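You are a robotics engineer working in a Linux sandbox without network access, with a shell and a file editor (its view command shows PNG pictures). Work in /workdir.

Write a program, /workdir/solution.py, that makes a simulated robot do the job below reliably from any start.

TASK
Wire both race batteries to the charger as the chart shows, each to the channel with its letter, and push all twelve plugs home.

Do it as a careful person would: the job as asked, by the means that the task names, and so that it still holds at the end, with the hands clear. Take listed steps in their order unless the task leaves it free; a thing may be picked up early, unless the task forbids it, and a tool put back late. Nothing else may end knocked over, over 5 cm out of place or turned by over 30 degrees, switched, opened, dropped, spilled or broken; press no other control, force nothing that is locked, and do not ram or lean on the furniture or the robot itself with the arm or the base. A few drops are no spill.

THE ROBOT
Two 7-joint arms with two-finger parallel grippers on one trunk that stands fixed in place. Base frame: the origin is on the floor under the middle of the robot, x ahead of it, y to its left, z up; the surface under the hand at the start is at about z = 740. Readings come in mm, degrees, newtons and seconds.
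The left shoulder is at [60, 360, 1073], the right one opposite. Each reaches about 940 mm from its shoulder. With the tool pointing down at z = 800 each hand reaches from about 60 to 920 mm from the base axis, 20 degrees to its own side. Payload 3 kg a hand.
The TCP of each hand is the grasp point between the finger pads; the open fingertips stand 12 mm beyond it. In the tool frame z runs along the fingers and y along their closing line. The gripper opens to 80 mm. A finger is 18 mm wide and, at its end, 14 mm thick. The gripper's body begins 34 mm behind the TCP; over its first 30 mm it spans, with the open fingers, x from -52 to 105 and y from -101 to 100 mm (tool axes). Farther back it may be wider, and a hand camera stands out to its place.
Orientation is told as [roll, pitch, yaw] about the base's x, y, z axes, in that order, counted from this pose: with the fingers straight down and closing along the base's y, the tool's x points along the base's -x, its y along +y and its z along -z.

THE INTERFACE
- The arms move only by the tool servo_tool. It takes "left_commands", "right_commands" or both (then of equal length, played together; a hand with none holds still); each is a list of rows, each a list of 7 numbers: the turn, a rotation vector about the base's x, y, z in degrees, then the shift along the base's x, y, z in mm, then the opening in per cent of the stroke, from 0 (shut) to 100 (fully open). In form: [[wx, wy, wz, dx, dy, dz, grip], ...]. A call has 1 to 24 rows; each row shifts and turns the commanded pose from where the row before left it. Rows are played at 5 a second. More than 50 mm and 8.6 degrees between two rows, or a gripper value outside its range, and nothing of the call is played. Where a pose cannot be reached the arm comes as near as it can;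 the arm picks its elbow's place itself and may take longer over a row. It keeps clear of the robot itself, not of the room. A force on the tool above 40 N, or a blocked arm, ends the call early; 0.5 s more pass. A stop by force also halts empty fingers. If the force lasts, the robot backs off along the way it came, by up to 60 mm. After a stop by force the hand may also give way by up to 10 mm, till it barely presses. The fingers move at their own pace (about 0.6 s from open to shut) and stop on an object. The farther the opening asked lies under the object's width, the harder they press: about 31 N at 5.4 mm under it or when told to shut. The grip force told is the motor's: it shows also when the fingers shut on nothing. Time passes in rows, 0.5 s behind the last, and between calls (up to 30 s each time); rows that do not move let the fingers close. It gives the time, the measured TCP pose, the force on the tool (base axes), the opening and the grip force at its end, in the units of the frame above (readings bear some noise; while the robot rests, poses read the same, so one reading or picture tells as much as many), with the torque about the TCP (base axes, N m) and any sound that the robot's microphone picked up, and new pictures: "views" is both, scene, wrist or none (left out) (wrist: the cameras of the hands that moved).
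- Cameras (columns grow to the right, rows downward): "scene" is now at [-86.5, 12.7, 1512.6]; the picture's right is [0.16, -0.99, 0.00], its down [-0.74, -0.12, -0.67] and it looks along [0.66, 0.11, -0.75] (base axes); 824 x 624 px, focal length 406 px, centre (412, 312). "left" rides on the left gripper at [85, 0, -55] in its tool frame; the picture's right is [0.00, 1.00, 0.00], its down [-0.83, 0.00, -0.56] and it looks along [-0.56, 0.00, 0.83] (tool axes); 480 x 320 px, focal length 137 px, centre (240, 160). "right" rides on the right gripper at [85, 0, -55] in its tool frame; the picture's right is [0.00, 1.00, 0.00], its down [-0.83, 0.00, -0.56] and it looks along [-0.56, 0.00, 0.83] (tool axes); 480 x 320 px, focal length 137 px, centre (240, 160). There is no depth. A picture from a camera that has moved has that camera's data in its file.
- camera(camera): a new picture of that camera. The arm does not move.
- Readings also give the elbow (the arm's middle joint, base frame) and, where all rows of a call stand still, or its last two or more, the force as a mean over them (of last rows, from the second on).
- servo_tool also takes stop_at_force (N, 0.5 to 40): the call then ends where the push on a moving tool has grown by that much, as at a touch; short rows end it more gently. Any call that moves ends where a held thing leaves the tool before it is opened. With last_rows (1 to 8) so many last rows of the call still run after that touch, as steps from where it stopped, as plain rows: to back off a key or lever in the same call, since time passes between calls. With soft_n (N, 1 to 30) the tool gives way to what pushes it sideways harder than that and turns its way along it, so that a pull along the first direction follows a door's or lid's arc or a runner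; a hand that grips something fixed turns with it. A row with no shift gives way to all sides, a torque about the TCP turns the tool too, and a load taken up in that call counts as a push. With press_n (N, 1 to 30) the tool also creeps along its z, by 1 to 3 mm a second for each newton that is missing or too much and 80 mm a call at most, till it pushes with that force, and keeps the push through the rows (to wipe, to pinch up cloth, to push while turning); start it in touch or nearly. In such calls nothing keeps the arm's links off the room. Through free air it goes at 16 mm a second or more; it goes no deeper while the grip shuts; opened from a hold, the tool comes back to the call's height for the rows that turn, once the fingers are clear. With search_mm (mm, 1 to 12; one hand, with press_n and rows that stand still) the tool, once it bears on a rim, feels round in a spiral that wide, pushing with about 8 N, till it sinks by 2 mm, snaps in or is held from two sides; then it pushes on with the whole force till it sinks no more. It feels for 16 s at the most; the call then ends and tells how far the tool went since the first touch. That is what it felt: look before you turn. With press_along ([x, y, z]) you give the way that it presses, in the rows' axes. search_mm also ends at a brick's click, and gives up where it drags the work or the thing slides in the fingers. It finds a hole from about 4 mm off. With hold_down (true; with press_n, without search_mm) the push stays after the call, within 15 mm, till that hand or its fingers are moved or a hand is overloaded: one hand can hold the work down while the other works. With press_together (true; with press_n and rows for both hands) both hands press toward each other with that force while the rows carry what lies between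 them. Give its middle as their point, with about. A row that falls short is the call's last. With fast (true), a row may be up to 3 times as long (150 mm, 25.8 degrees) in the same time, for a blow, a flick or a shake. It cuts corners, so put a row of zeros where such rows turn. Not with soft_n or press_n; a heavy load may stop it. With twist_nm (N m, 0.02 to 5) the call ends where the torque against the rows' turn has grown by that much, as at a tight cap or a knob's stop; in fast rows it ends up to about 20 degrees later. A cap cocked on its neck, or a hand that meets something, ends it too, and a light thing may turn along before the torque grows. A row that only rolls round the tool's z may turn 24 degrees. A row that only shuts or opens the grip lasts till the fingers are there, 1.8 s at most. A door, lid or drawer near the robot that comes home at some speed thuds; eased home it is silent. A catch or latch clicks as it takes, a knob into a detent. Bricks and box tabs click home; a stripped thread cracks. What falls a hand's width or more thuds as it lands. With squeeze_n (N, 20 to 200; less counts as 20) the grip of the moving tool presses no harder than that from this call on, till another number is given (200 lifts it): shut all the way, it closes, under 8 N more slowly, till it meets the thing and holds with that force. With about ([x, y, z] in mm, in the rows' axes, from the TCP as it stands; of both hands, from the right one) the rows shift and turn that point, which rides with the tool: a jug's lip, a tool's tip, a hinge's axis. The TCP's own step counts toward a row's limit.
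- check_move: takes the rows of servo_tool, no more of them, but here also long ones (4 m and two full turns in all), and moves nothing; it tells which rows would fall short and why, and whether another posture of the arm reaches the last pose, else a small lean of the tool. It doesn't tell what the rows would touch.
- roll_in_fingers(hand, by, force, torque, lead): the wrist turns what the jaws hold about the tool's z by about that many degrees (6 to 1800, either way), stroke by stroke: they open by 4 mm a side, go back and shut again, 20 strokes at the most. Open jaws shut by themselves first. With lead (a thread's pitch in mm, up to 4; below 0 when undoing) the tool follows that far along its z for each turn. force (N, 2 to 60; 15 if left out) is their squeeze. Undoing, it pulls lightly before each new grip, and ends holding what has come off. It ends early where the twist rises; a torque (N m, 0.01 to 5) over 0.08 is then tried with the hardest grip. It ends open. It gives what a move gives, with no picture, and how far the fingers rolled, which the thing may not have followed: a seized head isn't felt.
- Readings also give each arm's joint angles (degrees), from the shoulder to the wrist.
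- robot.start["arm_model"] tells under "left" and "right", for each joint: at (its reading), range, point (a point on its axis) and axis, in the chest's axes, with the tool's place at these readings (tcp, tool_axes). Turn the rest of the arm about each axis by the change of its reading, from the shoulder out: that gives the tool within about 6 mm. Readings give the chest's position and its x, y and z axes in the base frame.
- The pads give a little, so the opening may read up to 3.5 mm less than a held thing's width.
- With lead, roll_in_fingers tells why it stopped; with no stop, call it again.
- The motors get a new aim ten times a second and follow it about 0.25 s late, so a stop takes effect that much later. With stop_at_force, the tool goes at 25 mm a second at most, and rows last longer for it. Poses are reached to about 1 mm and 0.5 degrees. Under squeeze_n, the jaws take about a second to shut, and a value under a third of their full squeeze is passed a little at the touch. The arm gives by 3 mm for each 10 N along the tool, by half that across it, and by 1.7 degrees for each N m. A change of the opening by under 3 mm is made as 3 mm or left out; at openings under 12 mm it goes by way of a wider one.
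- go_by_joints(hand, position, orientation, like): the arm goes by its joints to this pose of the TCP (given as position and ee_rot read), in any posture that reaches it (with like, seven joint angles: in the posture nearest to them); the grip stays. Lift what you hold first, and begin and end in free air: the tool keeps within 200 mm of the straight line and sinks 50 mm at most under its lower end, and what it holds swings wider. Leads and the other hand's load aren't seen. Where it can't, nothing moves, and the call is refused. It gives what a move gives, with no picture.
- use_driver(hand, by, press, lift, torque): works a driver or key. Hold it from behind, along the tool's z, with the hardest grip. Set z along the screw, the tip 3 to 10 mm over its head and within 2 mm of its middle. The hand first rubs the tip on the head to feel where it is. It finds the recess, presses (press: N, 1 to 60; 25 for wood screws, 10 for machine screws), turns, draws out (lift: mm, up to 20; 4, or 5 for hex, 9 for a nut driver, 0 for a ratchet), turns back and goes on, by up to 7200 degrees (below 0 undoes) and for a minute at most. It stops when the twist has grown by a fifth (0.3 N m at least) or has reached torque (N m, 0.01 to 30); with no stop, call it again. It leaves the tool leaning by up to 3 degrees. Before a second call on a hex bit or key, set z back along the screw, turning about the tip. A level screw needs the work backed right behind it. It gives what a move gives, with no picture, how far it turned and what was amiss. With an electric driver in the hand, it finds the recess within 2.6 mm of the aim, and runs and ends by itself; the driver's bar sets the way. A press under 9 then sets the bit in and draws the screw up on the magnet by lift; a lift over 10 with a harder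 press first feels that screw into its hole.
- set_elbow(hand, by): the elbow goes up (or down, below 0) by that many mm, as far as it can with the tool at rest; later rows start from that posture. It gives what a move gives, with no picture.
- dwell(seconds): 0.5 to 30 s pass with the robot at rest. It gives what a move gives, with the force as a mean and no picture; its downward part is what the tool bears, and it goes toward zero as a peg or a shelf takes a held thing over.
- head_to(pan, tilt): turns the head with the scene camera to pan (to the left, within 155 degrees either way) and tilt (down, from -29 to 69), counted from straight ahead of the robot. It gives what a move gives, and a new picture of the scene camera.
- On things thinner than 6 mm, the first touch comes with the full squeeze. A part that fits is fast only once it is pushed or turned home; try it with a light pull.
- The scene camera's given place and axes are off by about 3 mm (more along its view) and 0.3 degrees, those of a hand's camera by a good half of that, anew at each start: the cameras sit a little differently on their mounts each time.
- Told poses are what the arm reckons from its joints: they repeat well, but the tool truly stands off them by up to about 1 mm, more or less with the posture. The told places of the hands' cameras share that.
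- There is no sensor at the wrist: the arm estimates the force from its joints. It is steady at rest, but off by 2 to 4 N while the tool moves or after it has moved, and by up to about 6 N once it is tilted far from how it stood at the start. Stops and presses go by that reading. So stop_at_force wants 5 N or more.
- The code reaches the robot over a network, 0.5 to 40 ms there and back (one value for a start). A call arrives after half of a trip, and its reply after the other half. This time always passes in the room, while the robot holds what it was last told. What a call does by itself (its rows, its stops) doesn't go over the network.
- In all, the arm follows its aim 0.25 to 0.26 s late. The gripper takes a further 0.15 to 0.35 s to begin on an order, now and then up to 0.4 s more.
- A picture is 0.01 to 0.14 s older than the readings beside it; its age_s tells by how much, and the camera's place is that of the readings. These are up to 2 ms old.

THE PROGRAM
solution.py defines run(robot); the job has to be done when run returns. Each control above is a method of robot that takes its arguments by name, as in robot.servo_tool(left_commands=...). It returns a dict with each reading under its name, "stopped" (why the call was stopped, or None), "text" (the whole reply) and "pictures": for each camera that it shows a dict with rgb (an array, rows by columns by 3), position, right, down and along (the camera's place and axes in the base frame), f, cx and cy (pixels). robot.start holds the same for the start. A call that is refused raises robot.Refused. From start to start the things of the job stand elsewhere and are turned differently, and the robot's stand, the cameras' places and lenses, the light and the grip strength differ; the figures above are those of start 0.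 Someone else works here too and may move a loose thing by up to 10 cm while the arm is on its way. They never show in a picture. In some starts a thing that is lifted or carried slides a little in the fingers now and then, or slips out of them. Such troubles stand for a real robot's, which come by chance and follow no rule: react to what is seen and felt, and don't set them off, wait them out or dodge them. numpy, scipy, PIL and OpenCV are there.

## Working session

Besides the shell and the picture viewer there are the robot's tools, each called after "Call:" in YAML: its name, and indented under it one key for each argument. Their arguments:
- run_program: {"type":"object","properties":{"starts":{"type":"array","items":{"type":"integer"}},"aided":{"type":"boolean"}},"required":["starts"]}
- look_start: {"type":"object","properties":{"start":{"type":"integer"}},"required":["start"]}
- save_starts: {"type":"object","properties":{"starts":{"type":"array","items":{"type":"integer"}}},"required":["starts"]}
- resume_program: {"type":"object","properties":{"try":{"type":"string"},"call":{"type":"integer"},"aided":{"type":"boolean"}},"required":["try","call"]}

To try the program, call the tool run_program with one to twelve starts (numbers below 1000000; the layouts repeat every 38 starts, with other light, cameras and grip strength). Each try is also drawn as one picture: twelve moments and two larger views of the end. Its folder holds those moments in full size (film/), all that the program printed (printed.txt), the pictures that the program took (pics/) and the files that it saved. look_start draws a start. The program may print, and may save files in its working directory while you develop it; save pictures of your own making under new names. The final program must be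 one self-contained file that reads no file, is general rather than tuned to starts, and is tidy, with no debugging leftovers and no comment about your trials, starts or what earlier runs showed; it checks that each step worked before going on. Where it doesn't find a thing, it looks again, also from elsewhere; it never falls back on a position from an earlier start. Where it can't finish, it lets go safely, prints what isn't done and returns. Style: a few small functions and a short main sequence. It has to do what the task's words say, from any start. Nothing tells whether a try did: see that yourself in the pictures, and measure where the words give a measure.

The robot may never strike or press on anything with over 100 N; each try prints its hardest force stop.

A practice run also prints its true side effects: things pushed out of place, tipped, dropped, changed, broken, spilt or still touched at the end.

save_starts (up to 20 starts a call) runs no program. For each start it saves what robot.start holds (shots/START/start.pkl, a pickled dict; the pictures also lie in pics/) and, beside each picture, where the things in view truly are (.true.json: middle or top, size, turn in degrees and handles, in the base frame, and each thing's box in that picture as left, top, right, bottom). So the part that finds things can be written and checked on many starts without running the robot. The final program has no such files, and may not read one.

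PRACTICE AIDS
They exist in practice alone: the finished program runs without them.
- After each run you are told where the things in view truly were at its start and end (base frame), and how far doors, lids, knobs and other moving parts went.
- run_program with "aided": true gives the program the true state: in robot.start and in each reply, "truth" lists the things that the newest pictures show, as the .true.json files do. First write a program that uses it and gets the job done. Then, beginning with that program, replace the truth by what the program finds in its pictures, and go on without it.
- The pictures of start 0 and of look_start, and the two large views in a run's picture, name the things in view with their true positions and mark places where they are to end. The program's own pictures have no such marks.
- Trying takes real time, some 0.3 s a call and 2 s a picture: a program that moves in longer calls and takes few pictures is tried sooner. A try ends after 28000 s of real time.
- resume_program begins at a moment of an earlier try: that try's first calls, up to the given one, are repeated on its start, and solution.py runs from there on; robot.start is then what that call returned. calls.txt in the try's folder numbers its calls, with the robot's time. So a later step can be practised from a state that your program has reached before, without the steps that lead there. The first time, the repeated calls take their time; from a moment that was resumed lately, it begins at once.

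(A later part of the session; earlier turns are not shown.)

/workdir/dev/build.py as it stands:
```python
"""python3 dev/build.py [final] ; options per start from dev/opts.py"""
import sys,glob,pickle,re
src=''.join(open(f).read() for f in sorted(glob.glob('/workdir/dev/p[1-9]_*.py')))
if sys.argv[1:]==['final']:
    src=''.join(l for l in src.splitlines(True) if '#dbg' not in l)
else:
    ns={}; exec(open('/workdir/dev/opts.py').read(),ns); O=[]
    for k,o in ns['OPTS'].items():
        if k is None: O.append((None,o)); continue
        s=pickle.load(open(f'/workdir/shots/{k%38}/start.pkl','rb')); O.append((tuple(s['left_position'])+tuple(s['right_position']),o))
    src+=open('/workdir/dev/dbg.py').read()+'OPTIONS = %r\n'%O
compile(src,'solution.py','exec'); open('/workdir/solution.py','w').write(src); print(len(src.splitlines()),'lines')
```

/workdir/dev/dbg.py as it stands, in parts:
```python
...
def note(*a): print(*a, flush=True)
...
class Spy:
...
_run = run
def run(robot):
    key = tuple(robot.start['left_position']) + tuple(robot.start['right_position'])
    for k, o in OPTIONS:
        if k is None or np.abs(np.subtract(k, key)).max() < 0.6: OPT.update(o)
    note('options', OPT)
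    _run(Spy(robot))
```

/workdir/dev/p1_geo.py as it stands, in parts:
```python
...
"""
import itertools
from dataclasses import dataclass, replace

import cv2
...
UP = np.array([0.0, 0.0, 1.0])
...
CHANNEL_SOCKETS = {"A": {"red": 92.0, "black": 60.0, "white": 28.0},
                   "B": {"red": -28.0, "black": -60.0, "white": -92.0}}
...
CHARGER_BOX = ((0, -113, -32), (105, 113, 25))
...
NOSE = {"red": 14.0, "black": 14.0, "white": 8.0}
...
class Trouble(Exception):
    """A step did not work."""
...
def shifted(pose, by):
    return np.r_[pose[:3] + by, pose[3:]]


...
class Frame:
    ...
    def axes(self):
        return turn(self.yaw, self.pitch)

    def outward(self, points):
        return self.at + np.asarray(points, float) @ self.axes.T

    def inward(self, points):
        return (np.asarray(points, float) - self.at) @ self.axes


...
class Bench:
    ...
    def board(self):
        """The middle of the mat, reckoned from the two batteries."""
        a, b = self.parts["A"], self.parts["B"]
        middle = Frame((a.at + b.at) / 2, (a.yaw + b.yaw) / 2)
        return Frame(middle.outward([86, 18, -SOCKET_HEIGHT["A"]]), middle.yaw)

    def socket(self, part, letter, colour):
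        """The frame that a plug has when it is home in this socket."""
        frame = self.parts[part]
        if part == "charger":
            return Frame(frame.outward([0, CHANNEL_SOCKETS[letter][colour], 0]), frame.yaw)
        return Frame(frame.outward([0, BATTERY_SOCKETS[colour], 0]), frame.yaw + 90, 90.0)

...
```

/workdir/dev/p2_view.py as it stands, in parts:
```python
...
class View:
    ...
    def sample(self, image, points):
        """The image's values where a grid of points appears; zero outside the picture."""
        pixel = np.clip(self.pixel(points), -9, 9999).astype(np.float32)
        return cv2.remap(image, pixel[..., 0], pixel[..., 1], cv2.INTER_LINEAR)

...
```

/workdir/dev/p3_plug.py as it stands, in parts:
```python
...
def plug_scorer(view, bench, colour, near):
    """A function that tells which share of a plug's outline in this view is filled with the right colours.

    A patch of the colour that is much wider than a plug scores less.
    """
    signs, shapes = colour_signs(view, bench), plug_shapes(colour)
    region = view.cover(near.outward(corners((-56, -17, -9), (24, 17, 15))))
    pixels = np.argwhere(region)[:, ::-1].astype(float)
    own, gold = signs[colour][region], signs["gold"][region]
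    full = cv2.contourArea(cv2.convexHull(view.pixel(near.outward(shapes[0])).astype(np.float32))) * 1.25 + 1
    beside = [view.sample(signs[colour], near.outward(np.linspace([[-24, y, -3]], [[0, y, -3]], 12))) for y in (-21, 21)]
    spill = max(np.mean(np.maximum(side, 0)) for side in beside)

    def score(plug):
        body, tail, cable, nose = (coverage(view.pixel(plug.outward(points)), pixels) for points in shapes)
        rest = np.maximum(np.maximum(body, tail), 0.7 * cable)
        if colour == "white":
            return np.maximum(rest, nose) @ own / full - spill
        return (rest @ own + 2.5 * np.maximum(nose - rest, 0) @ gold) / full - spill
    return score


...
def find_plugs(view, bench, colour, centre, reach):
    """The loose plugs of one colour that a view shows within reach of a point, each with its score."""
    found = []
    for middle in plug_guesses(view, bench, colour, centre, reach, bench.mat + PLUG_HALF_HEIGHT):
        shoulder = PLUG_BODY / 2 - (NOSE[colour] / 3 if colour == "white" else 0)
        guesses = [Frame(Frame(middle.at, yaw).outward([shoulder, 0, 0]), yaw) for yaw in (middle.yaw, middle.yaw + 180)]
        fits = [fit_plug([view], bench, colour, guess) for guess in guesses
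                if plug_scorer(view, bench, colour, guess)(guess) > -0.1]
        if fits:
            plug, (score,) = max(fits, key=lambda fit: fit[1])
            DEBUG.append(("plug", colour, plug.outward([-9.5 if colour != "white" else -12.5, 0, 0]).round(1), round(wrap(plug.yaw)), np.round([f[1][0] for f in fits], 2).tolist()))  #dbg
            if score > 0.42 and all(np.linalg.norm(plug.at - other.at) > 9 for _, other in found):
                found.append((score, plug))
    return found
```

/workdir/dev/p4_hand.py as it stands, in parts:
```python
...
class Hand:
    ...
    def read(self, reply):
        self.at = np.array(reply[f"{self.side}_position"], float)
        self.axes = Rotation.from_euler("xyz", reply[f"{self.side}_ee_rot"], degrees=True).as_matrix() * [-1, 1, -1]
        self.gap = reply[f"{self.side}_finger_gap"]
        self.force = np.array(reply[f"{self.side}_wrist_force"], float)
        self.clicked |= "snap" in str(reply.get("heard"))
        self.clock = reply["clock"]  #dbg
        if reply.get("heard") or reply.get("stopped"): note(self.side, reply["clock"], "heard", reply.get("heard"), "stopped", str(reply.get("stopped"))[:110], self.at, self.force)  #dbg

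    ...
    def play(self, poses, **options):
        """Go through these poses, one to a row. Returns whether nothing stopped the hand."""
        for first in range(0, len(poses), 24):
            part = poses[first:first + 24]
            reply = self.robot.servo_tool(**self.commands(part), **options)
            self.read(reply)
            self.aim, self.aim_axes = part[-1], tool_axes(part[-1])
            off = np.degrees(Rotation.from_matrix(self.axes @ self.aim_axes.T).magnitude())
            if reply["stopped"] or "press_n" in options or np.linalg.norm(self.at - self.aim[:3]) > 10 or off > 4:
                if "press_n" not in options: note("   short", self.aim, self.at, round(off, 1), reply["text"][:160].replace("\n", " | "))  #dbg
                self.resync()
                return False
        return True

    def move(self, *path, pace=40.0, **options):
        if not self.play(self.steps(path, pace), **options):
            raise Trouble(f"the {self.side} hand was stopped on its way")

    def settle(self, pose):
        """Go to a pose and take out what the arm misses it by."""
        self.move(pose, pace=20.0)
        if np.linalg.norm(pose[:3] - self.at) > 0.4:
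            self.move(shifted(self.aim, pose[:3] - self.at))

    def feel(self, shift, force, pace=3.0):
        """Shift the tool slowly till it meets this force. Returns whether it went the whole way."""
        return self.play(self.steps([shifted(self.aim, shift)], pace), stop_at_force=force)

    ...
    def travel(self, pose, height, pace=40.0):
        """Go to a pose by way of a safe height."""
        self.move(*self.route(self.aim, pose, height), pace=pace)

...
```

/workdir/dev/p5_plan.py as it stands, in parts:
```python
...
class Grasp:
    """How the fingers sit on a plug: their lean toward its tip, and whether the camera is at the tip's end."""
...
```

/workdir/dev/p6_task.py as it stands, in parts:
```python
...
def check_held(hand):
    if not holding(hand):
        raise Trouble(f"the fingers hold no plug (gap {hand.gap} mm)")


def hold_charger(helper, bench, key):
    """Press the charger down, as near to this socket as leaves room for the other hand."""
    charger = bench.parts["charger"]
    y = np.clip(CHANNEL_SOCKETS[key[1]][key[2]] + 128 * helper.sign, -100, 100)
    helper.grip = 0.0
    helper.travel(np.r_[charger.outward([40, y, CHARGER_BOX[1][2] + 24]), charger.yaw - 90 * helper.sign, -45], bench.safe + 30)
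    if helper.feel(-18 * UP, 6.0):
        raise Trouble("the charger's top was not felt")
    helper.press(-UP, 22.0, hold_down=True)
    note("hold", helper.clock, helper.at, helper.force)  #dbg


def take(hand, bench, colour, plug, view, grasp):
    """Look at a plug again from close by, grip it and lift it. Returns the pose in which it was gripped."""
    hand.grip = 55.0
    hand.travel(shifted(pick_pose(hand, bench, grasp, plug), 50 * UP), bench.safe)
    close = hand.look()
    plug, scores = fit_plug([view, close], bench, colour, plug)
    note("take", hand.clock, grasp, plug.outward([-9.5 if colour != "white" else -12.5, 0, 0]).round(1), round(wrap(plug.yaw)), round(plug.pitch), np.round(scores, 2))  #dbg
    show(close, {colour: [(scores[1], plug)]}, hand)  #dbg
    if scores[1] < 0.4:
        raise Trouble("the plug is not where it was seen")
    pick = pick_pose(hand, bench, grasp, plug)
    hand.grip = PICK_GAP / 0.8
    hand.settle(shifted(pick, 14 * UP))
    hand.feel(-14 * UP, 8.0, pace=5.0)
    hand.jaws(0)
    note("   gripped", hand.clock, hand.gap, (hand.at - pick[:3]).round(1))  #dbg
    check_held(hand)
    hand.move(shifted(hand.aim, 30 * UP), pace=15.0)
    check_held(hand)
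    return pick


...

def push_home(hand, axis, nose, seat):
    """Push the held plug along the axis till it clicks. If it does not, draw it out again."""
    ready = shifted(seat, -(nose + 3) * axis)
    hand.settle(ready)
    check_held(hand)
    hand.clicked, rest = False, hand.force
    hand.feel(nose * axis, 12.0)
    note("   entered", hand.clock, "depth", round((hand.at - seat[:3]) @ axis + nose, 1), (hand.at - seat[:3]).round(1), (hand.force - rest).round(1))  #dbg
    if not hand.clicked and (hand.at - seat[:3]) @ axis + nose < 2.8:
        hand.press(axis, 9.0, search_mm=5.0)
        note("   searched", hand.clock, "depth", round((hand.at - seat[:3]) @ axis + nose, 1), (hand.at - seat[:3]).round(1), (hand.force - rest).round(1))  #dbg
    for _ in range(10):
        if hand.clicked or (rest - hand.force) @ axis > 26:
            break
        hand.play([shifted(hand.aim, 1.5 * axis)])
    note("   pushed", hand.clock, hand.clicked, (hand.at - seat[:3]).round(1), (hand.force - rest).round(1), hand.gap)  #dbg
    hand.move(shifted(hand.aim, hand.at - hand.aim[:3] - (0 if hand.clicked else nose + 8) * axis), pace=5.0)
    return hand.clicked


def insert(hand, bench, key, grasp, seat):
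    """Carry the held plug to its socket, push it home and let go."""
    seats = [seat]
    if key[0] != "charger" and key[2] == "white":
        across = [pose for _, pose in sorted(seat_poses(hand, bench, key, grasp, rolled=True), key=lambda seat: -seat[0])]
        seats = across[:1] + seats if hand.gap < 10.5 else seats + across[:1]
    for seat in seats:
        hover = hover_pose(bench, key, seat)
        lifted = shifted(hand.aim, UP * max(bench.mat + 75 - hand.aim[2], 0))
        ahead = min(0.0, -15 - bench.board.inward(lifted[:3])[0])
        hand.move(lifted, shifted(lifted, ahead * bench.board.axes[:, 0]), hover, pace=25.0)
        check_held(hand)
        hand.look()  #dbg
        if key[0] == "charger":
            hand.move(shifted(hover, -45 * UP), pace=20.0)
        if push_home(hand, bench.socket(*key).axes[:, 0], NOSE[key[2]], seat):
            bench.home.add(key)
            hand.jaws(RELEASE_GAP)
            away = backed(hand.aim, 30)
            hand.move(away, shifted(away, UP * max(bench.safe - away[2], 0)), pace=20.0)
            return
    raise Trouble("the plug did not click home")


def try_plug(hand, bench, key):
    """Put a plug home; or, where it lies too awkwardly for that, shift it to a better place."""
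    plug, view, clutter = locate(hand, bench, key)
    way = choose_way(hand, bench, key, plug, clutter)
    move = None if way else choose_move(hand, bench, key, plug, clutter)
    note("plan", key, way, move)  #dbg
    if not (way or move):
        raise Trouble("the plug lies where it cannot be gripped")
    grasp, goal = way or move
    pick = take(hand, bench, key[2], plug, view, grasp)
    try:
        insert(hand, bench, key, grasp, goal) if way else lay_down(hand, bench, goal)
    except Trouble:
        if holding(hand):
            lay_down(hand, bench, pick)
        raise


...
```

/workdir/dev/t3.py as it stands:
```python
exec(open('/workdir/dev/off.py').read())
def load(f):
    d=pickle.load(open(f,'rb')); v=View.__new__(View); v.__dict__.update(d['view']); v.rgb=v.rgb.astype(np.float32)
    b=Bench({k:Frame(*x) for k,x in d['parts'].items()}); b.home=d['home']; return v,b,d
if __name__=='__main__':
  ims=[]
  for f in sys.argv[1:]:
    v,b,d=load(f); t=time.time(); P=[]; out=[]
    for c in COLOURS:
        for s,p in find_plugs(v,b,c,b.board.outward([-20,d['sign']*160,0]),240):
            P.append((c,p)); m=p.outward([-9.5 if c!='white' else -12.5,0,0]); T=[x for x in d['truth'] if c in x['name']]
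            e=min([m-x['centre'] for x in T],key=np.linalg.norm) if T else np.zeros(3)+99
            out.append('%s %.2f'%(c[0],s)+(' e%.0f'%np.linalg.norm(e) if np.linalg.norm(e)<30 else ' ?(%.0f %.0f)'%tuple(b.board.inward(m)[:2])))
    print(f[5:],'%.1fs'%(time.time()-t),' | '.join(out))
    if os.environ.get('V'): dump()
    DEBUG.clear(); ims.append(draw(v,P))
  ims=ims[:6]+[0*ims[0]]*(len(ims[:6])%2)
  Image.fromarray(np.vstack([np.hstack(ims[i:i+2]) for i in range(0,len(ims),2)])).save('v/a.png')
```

```bash
cd /workdir; python3 - <<'E'
p='/workdir/dev/p3_plug.py'; s=open(p).read()
old=s[s.index("    beside = ["):s.index("\n    def score(plug)")]
new='''    beside = near.outward(np.linspace([(-24, y, 0) for y in (-36, -14, 14, 36)], [(0, y, 0) for y in (-36, -14, 14, 36)], 12))
    spill = np.maximum(view.sample(signs[colour], beside), 0).mean(0).reshape(2, 2).min(1).max()
'''
s=s.replace(old,new)
s=s.replace("if score > 0.42 and all(","if score > 0.42 and abs(bench.board.inward(plug.at)[0]) < 162 and all(")
open(p,'w').write(s)

p='/workdir/dev/p6_task.py'; s=open(p).read()
old=s[s.index("def hold_charger"):s.index("def take(")]
new='''def stand_by(helper, bench, key):
    """Feel the charger's top, as near to this socket as leaves room for the other hand, and wait just over it."""
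    charger = bench.parts["charger"]
    y = np.clip(CHANNEL_SOCKETS[key[1]][key[2]] + 128 * helper.sign, -100, 100)
    helper.grip = 0.0
    helper.travel(np.r_[charger.outward([40, y, CHARGER_BOX[1][2] + 22]), charger.yaw - 90 * helper.sign, -45], bench.safe + 30)
    if helper.feel(-16 * UP, 5.0, pace=2.0):
        raise Trouble("the charger's top was not felt")
    helper.move(shifted(helper.aim, 3 * UP))


@contextmanager
def held_down(helper):
    """While this lasts, the waiting hand bears on the charger so that it does not slide away."""
    if helper:
        helper.play([shifted(helper.aim, -UP * depth) for depth in (3, 5.5, 8)])
        note("   hold", helper.clock, helper.at, helper.force)  #dbg
    try:
        yield
    finally:
        if helper:
            helper.play([shifted(helper.aim, UP * 8)])


'''
s=s.replace(old,new)
s=s.replace("def push_home(hand, axis, nose, seat):","def push_home(hand, axis, nose, seat):")
s=s.replace('''    ready = shifted(seat, -(nose + 3) * axis)
    hand.settle(ready)
    check_held(hand)
''','')
s=s.replace("def insert(hand, bench, key, grasp, seat):","def insert(hand, helper, bench, key, grasp, seat):")
s=s.replace('''        if push_home(hand, bench.socket(*key).axes[:, 0], NOSE[key[2]], seat):
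''','''        axis, nose = bench.socket(*key).axes[:, 0], NOSE[key[2]]
        hand.settle(shifted(seat, -(nose + 3) * axis))
        check_held(hand)
        with held_down(helper):
            home = push_home(hand, axis, nose, seat)
        if home:
''')
s=s.replace("def try_plug(hand, bench, key)","def try_plug(hand, helper, bench, key)").replace("insert(hand, bench, key, grasp, goal)","insert(hand, helper, bench, key, grasp, goal)")
s=s.replace('''                hold_charger(helper, bench, key)
            try_plug(hand, bench, key)''','''                stand_by(helper, bench, key)
            try_plug(hand, helper if key[0] == "charger" else None, bench, key)''')
s=s.replace("    hand.feel(nose * axis, 12.0)\n","    hand.feel(nose * axis, 12.0)\n")
open(p,'w').write(s)
p='/workdir/dev/p1_geo.py'; s=open(p).read()
s=s.replace("import itertools\n","import itertools\nfrom contextlib import contextmanager\n")
open(p,'w').write(s)
p='/workdir/dev/p4_hand.py'; s=open(p).read()
s=s.replace('''if "press_n" not in options: note("   short", self.aim, self.at, round(off, 1), reply["text"][:160].replace("\\n", " | "))''','''if not reply["stopped"]: note("   short", self.aim, self.at, round(off, 1), reply["text"][:60].replace("\\n", " | "))''')
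s=s.replace('''if reply.get("heard") or reply.get("stopped"): note(self.side, reply["clock"], "heard", reply.get("heard"), "stopped", str(reply.get("stopped"))[:110], self.at, self.force)''','''if reply.get("heard") not in (None, "snap") or (reply.get("stopped") and "as much as was asked" not in reply["stopped"]): note("  !", self.side, reply["clock"], "heard", reply.get("heard"), "stopped", str(reply.get("stopped"))[:110], self.at, self.force)''')
open(p,'w').write(s)
p='/workdir/dev/dbg.py'; s=open(p).read()
s=s.replace("    _run(Spy(robot))\n","    _run(Spy(robot))\n    print(' ' * 1500)\n")
open(p,'w').write(s)
E
python3 dev/t3.py runs/011_start[12]/see*.pkl; python3 dev/build.py
```

```text
011_start1/see001.pkl 1.7s r 0.89 e2 | r 0.94 e2 | b 0.82 e2 | b 0.81 e1 | w 1.00 e1 | w 1.04 e2
011_start1/see002.pkl 2.7s r 0.81 e1 | r 0.79 e2 | b 0.73 e2 | b 0.76 e2 | w 0.79 e1 | w 0.90 e2
011_start1/see003.pkl 1.6s r 0.92 e1 | r 0.89 e1 | b 0.79 e2 | b 0.73 e1 | w 0.96 e1
011_start2/see001.pkl 1.7s r 1.08 e2 | r 1.13 e2 | b 0.67 e1 | b 0.56 e1 | w 0.95 ?(83 -218) | w 0.85 ?(126 -218)
011_start2/see002.pkl 2.9s r 0.82 e2 | r 0.92 e3 | b 0.55 e2 | b 1.02 ?(-164 -183) | w 0.64 ?(83 -218) | w 0.64 ?(126 -217)
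011_start2/see003.pkl 1.9s r 1.25 e4 | r 0.93 e3 | b 0.71 e3 | b 0.88 e3 | w 0.68 ?(129 -216) | w 0.93 ?(85 -216)
011_start2/see004.pkl 3.7s r 1.03 e3 | r 0.83 e4 | b 0.61 e3 | b 0.63 e3 | w 0.64 ?(132 -213) | w 0.73 ?(88 -215) | w 0.91 ?(-166 -264)
971 lines
```

Call:
run_program:
  starts: [1,2,4,5]
  aided: true

```text
start 1: the program ran to its end; ended at 266 s after 170 calls; force stops 1, the hardest at 40 N; side effects: none; picture: runs/016_start1/film.png
truly, at the start (base frame, mm): red lead middle [588.0, 271.0, 752.0]; red plug middle [569.0, 177.0, 754.0], turned -179.0 degrees; red plug middle [611.0, 178.0, 754.0], turned -179.0 degrees; white lead middle [686.0, 272.0, 752.0]; white plug middle [667.0, 181.0, 754.0], turned -179.0 degrees; white plug middle [709.0, 182.0, 754.0], turned -179.0 degrees; black lead middle [784.0, 274.0, 752.0]; black plug middle [765.0, 180.0, 754.0], turned -179.0 degrees; black plug middle [807.0, 180.0, 754.0], turned -179.0 degrees; black lead middle [597.0, -345.0, 752.0]; black plug middle [574.0, -252.0, 754.0], turned 1.0 degrees; black plug middle [616.0, -251.0, 754.0], turned 1.0 degrees; red lead middle [695.0, -344.0, 752.0]; red plug middle [672.0, -251.0, 754.0], turned 1.0 degrees; red plug middle [714.0, -250.0, 754.0], turned 1.0 degrees; white lead middle [792.0, -343.0, 752.0]
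truly, at the end (base frame, mm): red lead middle [619.0, 9.0, 809.0]; red plug middle [706.0, 56.0, 781.0], turned -89.0 degrees; red plug middle [598.0, 59.0, 784.0], turned 2.0 degrees; white lead middle [612.0, 49.0, 777.0]; white plug middle [703.0, -8.0, 781.0], turned -91.0 degrees; white plug middle [686.0, 133.0, 758.0], turned -57.0 degrees; black lead middle [619.0, 58.0, 789.0]; black plug middle [705.0, 24.0, 781.0], turned -89.0 degrees; black plug middle [669.0, 159.0, 757.0], turned -159.0 degrees; black lead middle [597.0, -345.0, 752.0]; black plug middle [575.0, -252.0, 754.0], turned 0.0 degrees; black plug middle [617.0, -251.0, 754.0], turned 0.0 degrees; red lead middle [695.0, -344.0, 752.0]; red plug middle [673.0, -251.0, 754.0], turned 0.0 degrees; red plug middle [715.0, -250.0, 754.0], turned 0.0 degrees; white lead middle [792.0, -343.0, 752.0]
[700.7,  56.8, 788.5,   0.8,   0. ])) None
take 205.6 Grasp(lean=0, flip=False) [569.3 178.2 753.7] -89 -1 [0.9 0.9]
  see#14 205.6 r 0.95 (-113 215 5) h-89 p-1 e(0 1 -0)
   gripped 209.7 11.2 [-0.1 -0.6  0.1]
   hold 218.8 [755.2 -70.4 821.9] [-2.8  0.7  7.9]
   entered 220.3 depth 9.0 [-5.  -1.   0.5] [-6.4  1.1  2.9]
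   pushed 223.1 True [ 0.9 -1.1  0.3] [-6.  -0.1  3.2] 11.2
  see#15 235.4 r 1.00 (-34 186 6) h18 p0 e(-1 -0 -1) | b 0.84 (74 204 5) h16 p0 e(0 0 0) | w 0.94 (1 172 6) h34 p-0 e(-0 -1 -4)
plan ('A', 'A', 'red') (Grasp(lean=25, flip=False), array([597.3,  69.6, 791.5,  90.8,  65. ])) None
take 242.9 Grasp(lean=25, flip=False) [648.3 150.  754.7] 18 -1 [1.  0.6]
  see#16 242.9 r 0.63 (-34 186 6) h18 p-1 e(-1 0 -0)
   gripped 247.0 11.2 [-0.   0.2  0.4]
   entered 256.2 depth 7.6 [1.1 0.3 6.4] [ 0.1  1.4 10.7]
   pushed 257.6 True [1.  0.2 2.5] [-0.4 -0.5  7.9] 11.2
home: 4 [('A', 'A', 'red'), ('charger', 'A', 'black'), ('charger', 'A', 'red'), ('charger', 'A', 'white')]

start 2: the program ran to its end; ended at 339 s after 216 calls; force stops 1, the hardest at 40 N; side effects: none; picture: runs/016_start2/film.png
truly, at the start (base frame, mm): red lead middle [589.0, 257.0, 752.0]; red plug middle [568.0, 163.0, 754.0], turned 180.0 degrees; red plug middle [610.0, 163.0, 754.0], turned 180.0 degrees; white lead middle [687.0, 257.0, 752.0]; white plug middle [666.0, 166.0, 754.0], turned 180.0 degrees; white plug middle [708.0, 166.0, 754.0], turned 180.0 degrees; black lead middle [785.0, 256.0, 752.0]; black plug middle [764.0, 163.0, 754.0], turned 180.0 degrees; black plug middle [806.0, 163.0, 754.0], turned 180.0 degrees; black lead middle [588.0, -360.0, 752.0]; black plug middle [567.0, -266.0, 754.0], turned 0.0 degrees; black plug middle [609.0, -266.0, 754.0], turned 0.0 degrees; red lead middle [686.0, -360.0, 752.0]; red plug middle [665.0, -266.0, 754.0], turned 0.0 degrees; red plug middle [707.0, -266.0, 754.0], turned 0.0 degrees; white lead middle [784.0, -360.0, 752.0]
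truly, at the end (base frame, mm): red lead middle [590.0, 257.0, 752.0]; red plug middle [572.0, 163.0, 754.0], turned -178.0 degrees; red plug middle [614.0, 163.0, 754.0], turned -179.0 degrees; white lead middle [688.0, 257.0, 752.0]; white plug middle [670.0, 166.0, 754.0], turned -178.0 degrees; white plug middle [712.0, 166.0, 754.0], turned -178.0 degrees; black lead middle [786.0, 257.0, 752.0]; black plug middle [768.0, 163.0, 754.0], turned -178.0 degrees; black plug middle [810.0, 163.0, 754.0], turned -178.0 degrees; black lead middle [596.0, -113.0, 805.0]; black plug middle [707.0, -111.0, 781.0], turned -90.0 degrees; black plug middle [599.0, -183.0, 786.0], turned -175.0 degrees; red lead middle [626.0, -150.0, 776.0]; red plug middle [707.0, -79.0, 781.0], turned -90.0 degrees; red plug middle [716.0, -216.0, 757.0], turned -119.0 degrees; white lead middle [622.0, -164.0, 805.0]
th 9.5 [-4.5  0.9  0.3] [-3.6 -1.1  1.4]
   pushed 279.0 True [5.3 1.  0.1] [-9.   0.4  2.2] 11.2
  see#16 291.7 r 0.67 (29 -188 5) h-46 p0 e(-1 2 -6) | b 0.96 (-35 -202 5) h-26 p-0 e(-2 0 -1) | w 0.92 (59 -207 5) h-14 p0 e(26 -425 -0)
plan ('B', 'B', 'black') (Grasp(lean=25, flip=False), array([ 593.1, -193.6,  790.8,  -90.3,   65. ])) None
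take 300.6 Grasp(lean=25, flip=False) [ 643.8 -254.   753.8] -27 1 [0.9 0.5]
  see#17 300.6 b 0.49 (-35 -203 6) h-27 p1 e(-1 0 -1)
   gripped 305.1 11.2 [ 0.2 -0.3  0.2]
   entered 314.0 depth -0.9 [ 0.7 -0.2 14.9] [-0.1  0.1  2.2]
  ! right 326.7 heard None stopped stopped in row 3 (right hand): it sank and bears again, or is held from two sides; the commanded pose is now t [ 599.5 -194.   796.8] [-12.2  -0.8  -0.6]
   searched 326.7 depth 8.0 [ 6.4 -0.4  6. ] [-11.9  -3.7  -1.6]
   pushed 330.3 True [ 6.3 -0.4  1.9] [-9.9  0.2  8.1] 11.2
home: 4 [('B', 'B', 'black'), ('charger', 'B', 'black'), ('charger', 'B', 'red'), ('charger', 'B', 'white')]

start 4: the program ran to its end; ended at 357 s after 218 calls; force stops 0; side effects: none; picture: runs/016_start4/film.png
truly, at the start (base frame, mm): red lead middle [649.0, 338.0, 752.0]; red plug middle [630.0, 244.0, 754.0], turned -179.0 degrees; red plug middle [672.0, 245.0, 754.0], turned -179.0 degrees; white lead middle [747.0, 340.0, 752.0]; white plug middle [728.0, 249.0, 754.0], turned -179.0 degrees; white plug middle [770.0, 250.0, 754.0], turned -179.0 degrees; black lead middle [845.0, 342.0, 752.0]; black plug middle [826.0, 248.0, 754.0], turned -179.0 degrees; black plug middle [868.0, 249.0, 754.0], turned -179.0 degrees; black lead middle [661.0, -278.0, 752.0]; black plug middle [638.0, -185.0, 754.0], turned 1.0 degrees; black plug middle [680.0, -184.0, 754.0], turned 1.0 degrees; red lead middle [759.0, -276.0, 752.0]; red plug middle [736.0, -183.0, 754.0], turned 1.0 degrees; red plug middle [778.0, -182.0, 754.0], turned 1.0 degrees; white lead middle [857.0, -274.0, 752.0]
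truly, at the end (base frame, mm): red lead middle [653.0, 151.0, 767.0]; red plug middle [767.0, 124.0, 781.0], turned -89.0 degrees; red plug middle [711.0, 229.0, 755.0], turned -63.0 degrees; white lead middle [663.0, 116.0, 776.0]; white plug middle [766.0, 61.0, 781.0], turned -92.0 degrees; white plug middle [719.0, 211.0, 759.0], turned -50.0 degrees; black lead middle [714.0, 174.0, 772.0]; black plug middle [768.0, 92.0, 781.0], turned -89.0 degrees; black plug middle [826.0, 233.0, 755.0], turned -74.0 degrees; black lead middle [661.0, -278.0, 752.0]; black plug middle [638.0, -185.0, 754.0], turned 1.0 degrees; black plug middle [680.0, -184.0, 754.0], turned 1.0 degrees; red lead middle [759.0, -276.0, 752.0]; red plug middle [736.0, -183.0, 754.0], turned 1.0 degrees; red plug middle [778.0, -182.0, 754.0], turned 1.0 degrees; white lead middle [857.0, -274.0, 752.0]
0.2 0.5 0.2] [-6.3 -0.5  1.6] 11.0
  see#19 327.1 r 1.08 (-33 198 6) h27 p0 e(0 -1 -0) | b 0.85 (83 200 5) h16 p0 e(0 -1 -0) | w 0.57 (-26 179 5) h41 p0 e(-1 -1 -4)
plan ('A', 'A', 'red') None None
red plug of A: the plug lies where it cannot be gripped
  see#20 334.1 r 1.08 (-33 198 5) h27 p0 e(0 -1 -0) | b 0.82 (83 200 5) h16 p0 e(1 -1 -1) | w 0.58 (-26 179 6) h40 p0 e(-1 -2 -4)
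plan ('A', 'A', 'red') None None
red plug of A: the plug lies where it cannot be gripped
  see#21 341.8 r 1.10 (-33 198 6) h27 p0 e(0 -1 -0) | b 0.85 (83 200 5) h16 p0 e(0 -1 -0) | w 0.59 (-26 179 5) h40 p0 e(-1 -2 -4)
plan ('A', 'A', 'red') None None
red plug of A: the plug lies where it cannot be gripped
  see#22 349.4 r 1.09 (-33 198 6) h27 p0 e(0 -1 -0) | b 0.84 (83 200 5) h16 p0 e(0 -1 -1) | w 0.59 (-26 179 6) h40 p0 e(-1 -2 -4)
plan ('A', 'A', 'red') None None
red plug of A: the plug lies where it cannot be gripped
home: 3 [('charger', 'A', 'black'), ('charger', 'A', 'red'), ('charger', 'A', 'white')]

start 5: the program ran to its end; ended at 308 s after 192 calls; force stops 0; side effects: none; picture: runs/016_start5/film.png
truly, at the start (base frame, mm): red lead middle [650.0, 284.0, 752.0]; red plug middle [629.0, 191.0, 754.0], turned -180.0 degrees; red plug middle [671.0, 191.0, 754.0], turned 180.0 degrees; white lead middle [748.0, 284.0, 752.0]; white plug middle [727.0, 194.0, 754.0], turned -180.0 degrees; white plug middle [769.0, 194.0, 754.0], turned 180.0 degrees; black lead middle [846.0, 284.0, 752.0]; black plug middle [825.0, 190.0, 754.0], turned -180.0 degrees; black plug middle [867.0, 190.0, 754.0], turned 180.0 degrees; black lead middle [651.0, -332.0, 752.0]; black plug middle [629.0, -238.0, 754.0], turned 0.0 degrees; black plug middle [671.0, -239.0, 754.0], turned 0.0 degrees; red lead middle [748.0, -332.0, 752.0]; red plug middle [727.0, -239.0, 754.0], turned 0.0 degrees; red plug middle [769.0, -239.0, 754.0], turned 0.0 degrees; white lead middle [846.0, -332.0, 752.0]
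truly, at the end (base frame, mm): red lead middle [650.0, 284.0, 752.0]; red plug middle [629.0, 191.0, 754.0], turned 180.0 degrees; red plug middle [670.0, 191.0, 754.0], turned 179.0 degrees; white lead middle [732.0, 280.0, 752.0]; white plug middle [691.0, 186.0, 754.0], turned 173.0 degrees; white plug middle [781.0, 196.0, 754.0], turned -170.0 degrees; black lead middle [846.0, 284.0, 752.0]; black plug middle [825.0, 191.0, 754.0], turned -179.0 degrees; black plug middle [867.0, 191.0, 754.0], turned 178.0 degrees; black lead middle [649.0, -129.0, 770.0]; black plug middle [763.0, -84.0, 781.0], turned -90.0 degrees; black plug middle [692.0, -229.0, 758.0], turned -129.0 degrees; red lead middle [649.0, -102.0, 774.0]; red plug middle [765.0, -52.0, 781.0], turned -90.0 degrees; red plug middle [685.0, -205.0, 759.0], turned -129.0 degrees; white lead middle [835.0, -293.0, 757.0]
.1 clock: 269.4 | left_position: [519.2, 430.1, 959.7] | left_ee_ro
black plug of B: the right hand was stopped on its way
  see#19 284.3 r 1.13 (-59 -180 6) h-37 p0 e(-2 1 -4) | b 1.18 (-52 -204 6) h-21 p0 e(-2 1 -2) | w 1.06 (19 -203 6) h140 p0 e(71 -413 1) | w 1.08 (65 -213 6) h79 p-0 e(27 -433 1)
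plan ('B', 'B', 'black') None None
black plug of B: the plug lies where it cannot be gripped
  see#20 291.7 r 1.13 (-59 -180 6) h-37 p0 e(-2 1 -4) | b 1.18 (-52 -204 6) h-21 p0 e(-1 1 -3) | w 1.07 (19 -203 6) h140 p0 e(71 -413 1) | w 0.96 (65 -214 6) h79 p-0 e(27 -433 1)
plan ('B', 'B', 'black') None None
black plug of B: the plug lies where it cannot be gripped
  see#21 299.4 r 1.13 (-59 -180 6) h-37 p0 e(-2 1 -4) | b 1.17 (-52 -204 6) h-21 p0 e(-2 1 -3) | w 1.06 (19 -203 5) h140 p0 e(71 -413 1) | w 0.95 (65 -214 6) h79 p0 e(26 -433 1)
plan ('B', 'B', 'black') None None
black plug of B: the plug lies where it cannot be gripped
home: 2 [('charger', 'B', 'black'), ('charger', 'B', 'red')]
```

```bash
cd /workdir; cat > dev/log.sh <<'E'
#!/bin/bash
# compact log of a run
sed -e 's/np.float64//g; s/Grasp(lean=/G(/g; s/, flip=/,/g; s/array(//g; s/  */ /g' runs/$1/printed.txt | grep -v '^ *$' | uniq | cut -c1-${2:-190}
E
chmod +x dev/log.sh; dev/log.sh 016_start1; echo; dev/log.sh 016_start2 | grep -v "^ see\|hold"
```

```text
options {'sides': 'A'}
survey 22.3 {'A': 15, 'B': 5, 'charger': 13} [ 0.8 0.5 0. -0. 0. 0.1] {'A': ([597.9, 27.2, 773.8], (0.8)), 'B': ([600.1, -136.7, 773.8], (0.7)), 'charger': ([715.4, -35.0, 780.8], (0.8))}
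 see#1 31.6 r 0.88 (-113 216 5) h-90 p0 e(0 2 0) | r 0.95 (-71 215 6) h-90 p0 e(-0 1 0) | b 0.78 (83 215 5) h-89 p-0 e(-0 0 0) | b 0.76 (125 215 5) h-89 p0 e(-0 1 0) | w 0.97 (-15 218 6) h-8
plan ('charger', 'A', 'white') (G(0,False), [701.5, -7.2, 788.5, 0.8, 0. ])) None
take 36.1 G(0,False) [666.7 182.5 754.6] -89 1 [1. 0.9]
 see#2 36.1 w 0.90 (-15 218 6) h-89 p1 e(-0 1 1)
 gripped 39.9 11.2 [-0.1 -0.2 0. ]
 hold 48.9 [ 756.6 -134. 821.9] [-4.6 -1.1 12.7]
 entered 50.3 depth 0.8 [-7.1 -0.5 0.1] [-4.1 2.2 2.4]
 ! left 60.9 heard None stopped stopped in row 3 (left hand): it sank and bears again, or is held from two sides; the commanded pose is now th [697.8 -7.8 788.8] [ 1. -2. 0.1]
 searched 60.9 depth 4.2 [-3.7 -0.6 0.3] [-0.8 -1.1 1.4]
 pushed 63.0 True [-0.6 -1. 0.3] [-6.7 1.4 2. ] 11.2
 see#3 75.5 r 0.96 (-70 215 6) h-90 p0 e(1 1 0) | r 0.86 (-112 215 5) h-89 p0 e(1 1 0) | b 0.79 (125 215 5) h-88 p-0 e(0 1 0) | b 0.79 (83 215 5) h-88 p-0 e(0 0 0) | w 0.96 (2 187 6) h31 p0 
plan ('A', 'A', 'white') None None
white plug of A: the plug lies where it cannot be gripped
 see#4 83.2 r 0.88 (-112 216 6) h-89 p-0 e(1 1 0) | r 0.94 (-71 216 5) h-90 p0 e(0 1 0) | b 0.77 (125 216 5) h-88 p-0 e(-0 2 0) | b 0.76 (83 215 5) h-88 p-0 e(0 0 0) | w 0.95 (2 187 5) h30 p
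plan ('A', 'A', 'white') None None
white plug of A: the plug lies where it cannot be gripped
 see#5 90.7 r 0.88 (-112 216 5) h-89 p-0 e(0 1 0) | r 0.94 (-71 216 5) h-90 p0 e(0 1 0) | b 0.77 (125 215 5) h-89 p-0 e(-0 1 0) | b 0.78 (83 215 5) h-89 p0 e(0 0 0) | w 0.95 (2 187 5) h30 p-
plan ('A', 'A', 'white') None None
white plug of A: the plug lies where it cannot be gripped
 see#6 98.2 r 0.88 (-112 216 5) h-89 p0 e(0 1 0) | r 0.94 (-71 216 5) h-90 p0 e(0 1 0) | b 0.79 (125 215 5) h-88 p0 e(0 1 0) | b 0.78 (83 215 5) h-88 p0 e(0 0 0) | w 0.94 (2 187 6) h30 p0 e(
plan ('A', 'A', 'white') None None
white plug of A: the plug lies where it cannot be gripped
 see#7 112.5 r 0.89 (-112 216 6) h-89 p0 e(0 1 0) | r 0.94 (-70 216 6) h-89 p-0 e(0 1 0) | b 0.76 (83 216 5) h-89 p-0 e(-0 1 0) | b 0.73 (125 215 5) h-88 p0 e(-0 1 0) | w 0.94 (2 187 5) h30 
plan ('charger', 'A', 'black') (G(0,False), [701.1, 24.8, 788.5, 0.8, 0. ])) None
take 117.2 G(0,False) [765.4 180.7 753.2] -89 0 [0.8 0.8]
 see#8 117.2 b 0.84 (84 215 4) h-89 p-0 e(0 1 -1)
 gripped 121.0 11.2 [ 0.2 -0.4 -0.5]
 ! right 130.4 heard None stopped stopped in row 3 (right hand): the force on the tool passed its limit at 40 N (the readings are from after the [ 757.5 -102.4 821.8] [0.1 0.4 2.6]
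 hold 130.4 [ 757.5 -102.4 821.8] [0.1 0.4 2.6]
 entered 131.9 depth 8.9 [-5.1 -0.8 -0.8] [-6.8 1.1 1.6]
 pushed 134.1 True [-0.6 -0.7 -0.4] [-5.8 0. 0.9] 11.2
 see#9 146.5 r 0.94 (-70 215 5) h-90 p0 e(1 1 0) | r 0.87 (-112 216 5) h-90 p0 e(1 1 0) | b 0.79 (74 204 5) h14 p0 e(-1 1 0) | w 0.95 (1 174 6) h35 p0 e(0 -1 -4)
plan ('A', 'A', 'black') None None
black plug of A: the plug lies where it cannot be gripped
 see#10 158.2 r 0.95 (-70 215 5) h-90 p0 e(1 1 0) | r 0.87 (-112 216 5) h-90 p0 e(1 1 0) | b 0.80 (74 204 5) h14 p0 e(-1 1 0) | w 0.94 (1 174 6) h35 p-0 e(0 -1 -4)
plan ('A', 'A', 'black') None None
black plug of A: the plug lies where it cannot be gripped
 see#11 170.2 r 0.94 (-71 215 5) h-90 p0 e(0 1 0) | r 0.88 (-112 215 5) h-90 p0 e(1 1 0) | b 0.81 (74 204 5) h14 p0 e(-1 1 0) | w 0.95 (1 174 6) h35 p0 e(0 -1 -4)
plan ('A', 'A', 'black') None None
black plug of A: the plug lies where it cannot be gripped
 see#12 182.5 r 0.95 (-70 215 5) h-90 p0 e(0 1 0) | r 0.88 (-112 216 5) h-90 p0 e(1 1 0) | b 0.82 (74 205 6) h14 p0 e(-1 1 0) | w 0.95 (1 174 5) h35 p-0 e(0 -1 -4)
plan ('A', 'A', 'black') None None
black plug of A: the plug lies where it cannot be gripped
 see#13 200.2 r 0.96 (-70 215 5) h-90 p0 e(1 1 0) | r 0.89 (-112 215 5) h-89 p0 e(1 1 0) | b 0.78 (74 204 5) h14 p0 e(-1 1 0) | w 0.96 (1 174 5) h35 p0 e(0 -1 -4)
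plan ('charger', 'A', 'red') (G(0,False), [700.7, 56.8, 788.5, 0.8, 0. ])) None
take 205.6 G(0,False) [569.3 178.2 753.7] -89 -1 [0.9 0.9]
 see#14 205.6 r 0.95 (-113 215 5) h-89 p-1 e(0 1 -0)
 gripped 209.7 11.2 [-0.1 -0.6 0.1]
 hold 218.8 [755.2 -70.4 821.9] [-2.8 0.7 7.9]
 entered 220.3 depth 9.0 [-5. -1. 0.5] [-6.4 1.1 2.9]
 pushed 223.1 True [ 0.9 -1.1 0.3] [-6. -0.1 3.2] 11.2
 see#15 235.4 r 1.00 (-34 186 6) h18 p0 e(-1 -0 -1) | b 0.84 (74 204 5) h16 p0 e(0 0 0) | w 0.94 (1 172 6) h34 p-0 e(-0 -1 -4)
plan ('A', 'A', 'red') (G(25,False), [597.3, 69.6, 791.5, 90.8, 65. ])) None
take 242.9 G(25,False) [648.3 150. 754.7] 18 -1 [1. 0.6]
 see#16 242.9 r 0.63 (-34 186 6) h18 p-1 e(-1 0 -0)
 gripped 247.0 11.2 [-0. 0.2 0.4]
 entered 256.2 depth 7.6 [1.1 0.3 6.4] [ 0.1 1.4 10.7]
 pushed 257.6 True [1. 0.2 2.5] [-0.4 -0.5 7.9] 11.2
home: 4 [('A', 'A', 'red'), ('charger', 'A', 'black'), ('charger', 'A', 'red'), ('charger', 'A', 'white')]

options {'sides': 'B'}
survey 22.2 {'A': 8, 'B': 14, 'charger': 13} [ 0.2 -1. 3.1 -0.1 -0. 0.1] {'A': ([594.1, 13.0, 773.1], (-0.3)), 'B': ([593.3, -151.3, 773.1], (-0.3)), 'charger': ([710.6, -51.8, 780.1], (-0.2
plan ('charger', 'B', 'red') (G(0,False), [697. , -79.7, 787.8, -0.2, 0. ])) None
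take 36.2 G(0,False) [ 664.3 -268.3 753.3] 90 -2 [1.1 0.9]
 gripped 40.7 11.2 [-0.2 -0.3 0.6]
 entered 51.1 depth -0.3 [-14.3 0.4 0.4] [-3. -0.8 2.9]
 ! right 54.3 heard None stopped stopped in row 3 (right hand): it sank and bears again, or is held from two sides; the commanded pose is now t [690.2 -79.5 789.7] [-0.9 0.6 -1. ]
 searched 54.3 depth 7.2 [-6.8 0.2 1.9] [-1. -0.4 -0.3]
 pushed 61.4 True [3.9 0.8 1.7] [-15.1 -0.8 7.3] 11.2
plan ('B', 'B', 'red') (G(40,True), [ 584.2, -124.6, 792.2, 29.7, -50. ])) None
take 80.7 G(40,True) [ 701.8 -244.4 751.5] -8 4 [0.9 1.2]
 gripped 85.3 11.2 [ 0.3 0.3 -0.2]
 entered 98.7 depth -1.5 [ 0.4 -0.3 15.5] [0.1 0.8 1.2]
 short [ 584.6 -124.9 807.7 29.7 -50.1] [ 590.1 -127.5 807.7] 0.3 clock: 115.6 | left_position: [520.4, 430.1, 964.9] | left_ee_ro
 searched 115.6 depth -1.5 [ 5.9 -2.9 15.5] [2.3 4.8 7.7]
 pushed 119.2 False [ 5.7 -3.1 15.4] [ 0.1 1.9 26.5] 11.2
red plug of B: the plug did not click home
plan ('B', 'B', 'red') None None
red plug of B: the plug lies where it cannot be gripped
plan ('B', 'B', 'red') None None
red plug of B: the plug lies where it cannot be gripped
plan ('B', 'B', 'red') None None
red plug of B: the plug lies where it cannot be gripped
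plan ('charger', 'B', 'white') (G(0,False), [ 696.7, -143.7, 787.8, -0.2, 0. ])) None
take 184.9 G(0,False) [ 767.3 -269.4 753.6] 87 0 [0.9 0.8]
 gripped 189.5 11.2 [ 0.2 0.1 -0.1]
 ! left 199.1 heard None stopped stopped in row 3 (left hand): the force on the tool passed its limit at 40 N (the readings are from after the [750.5 -15.4 822.1] [-1.3 0.8 -0.2]
 entered 200.2 depth 5.0 [-3. -0.3 0.5] [0.1 0.1 0.3]
 pushed 205.2 True [5.6 0.7 0. ] [-7. 0.6 0.6] 11.2
plan ('B', 'B', 'white') None None
white plug of B: the plug lies where it cannot be gripped
plan ('B', 'B', 'white') None None
white plug of B: the plug lies where it cannot be gripped
plan ('B', 'B', 'white') None None
white plug of B: the plug lies where it cannot be gripped
plan ('B', 'B', 'white') None None
white plug of B: the plug lies where it cannot be gripped
plan ('charger', 'B', 'black') (G(0,False), [ 696.9, -111.7, 787.8, -0.2, 0. ])) None
take 258.9 G(0,False) [ 570.9 -267. 753.3] 88 -1 [0.6 0.9]
 gripped 263.5 11.2 [-0.2 0.3 0. ]
 entered 274.0 depth 9.5 [-4.5 0.9 0.3] [-3.6 -1.1 1.4]
 pushed 279.0 True [5.3 1. 0.1] [-9. 0.4 2.2] 11.2
plan ('B', 'B', 'black') (G(25,False), [ 593.1, -193.6, 790.8, -90.3, 65. ])) None
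take 300.6 G(25,False) [ 643.8 -254. 753.8] -27 1 [0.9 0.5]
 gripped 305.1 11.2 [ 0.2 -0.3 0.2]
 entered 314.0 depth -0.9 [ 0.7 -0.2 14.9] [-0.1 0.1 2.2]
 ! right 326.7 heard None stopped stopped in row 3 (right hand): it sank and bears again, or is held from two sides; the commanded pose is now t [ 599.5 -194. 796.8] [-12.2 -0.8 -0.6]
 searched 326.7 depth 8.0 [ 6.4 -0.4 6. ] [-11.9 -3.7 -1.6]
 pushed 330.3 True [ 6.3 -0.4 1.9] [-9.9 0.2 8.1] 11.2
home: 4 [('B', 'B', 'black'), ('charger', 'B', 'black'), ('charger', 'B', 'red'), ('charger', 'B', 'white')]
```

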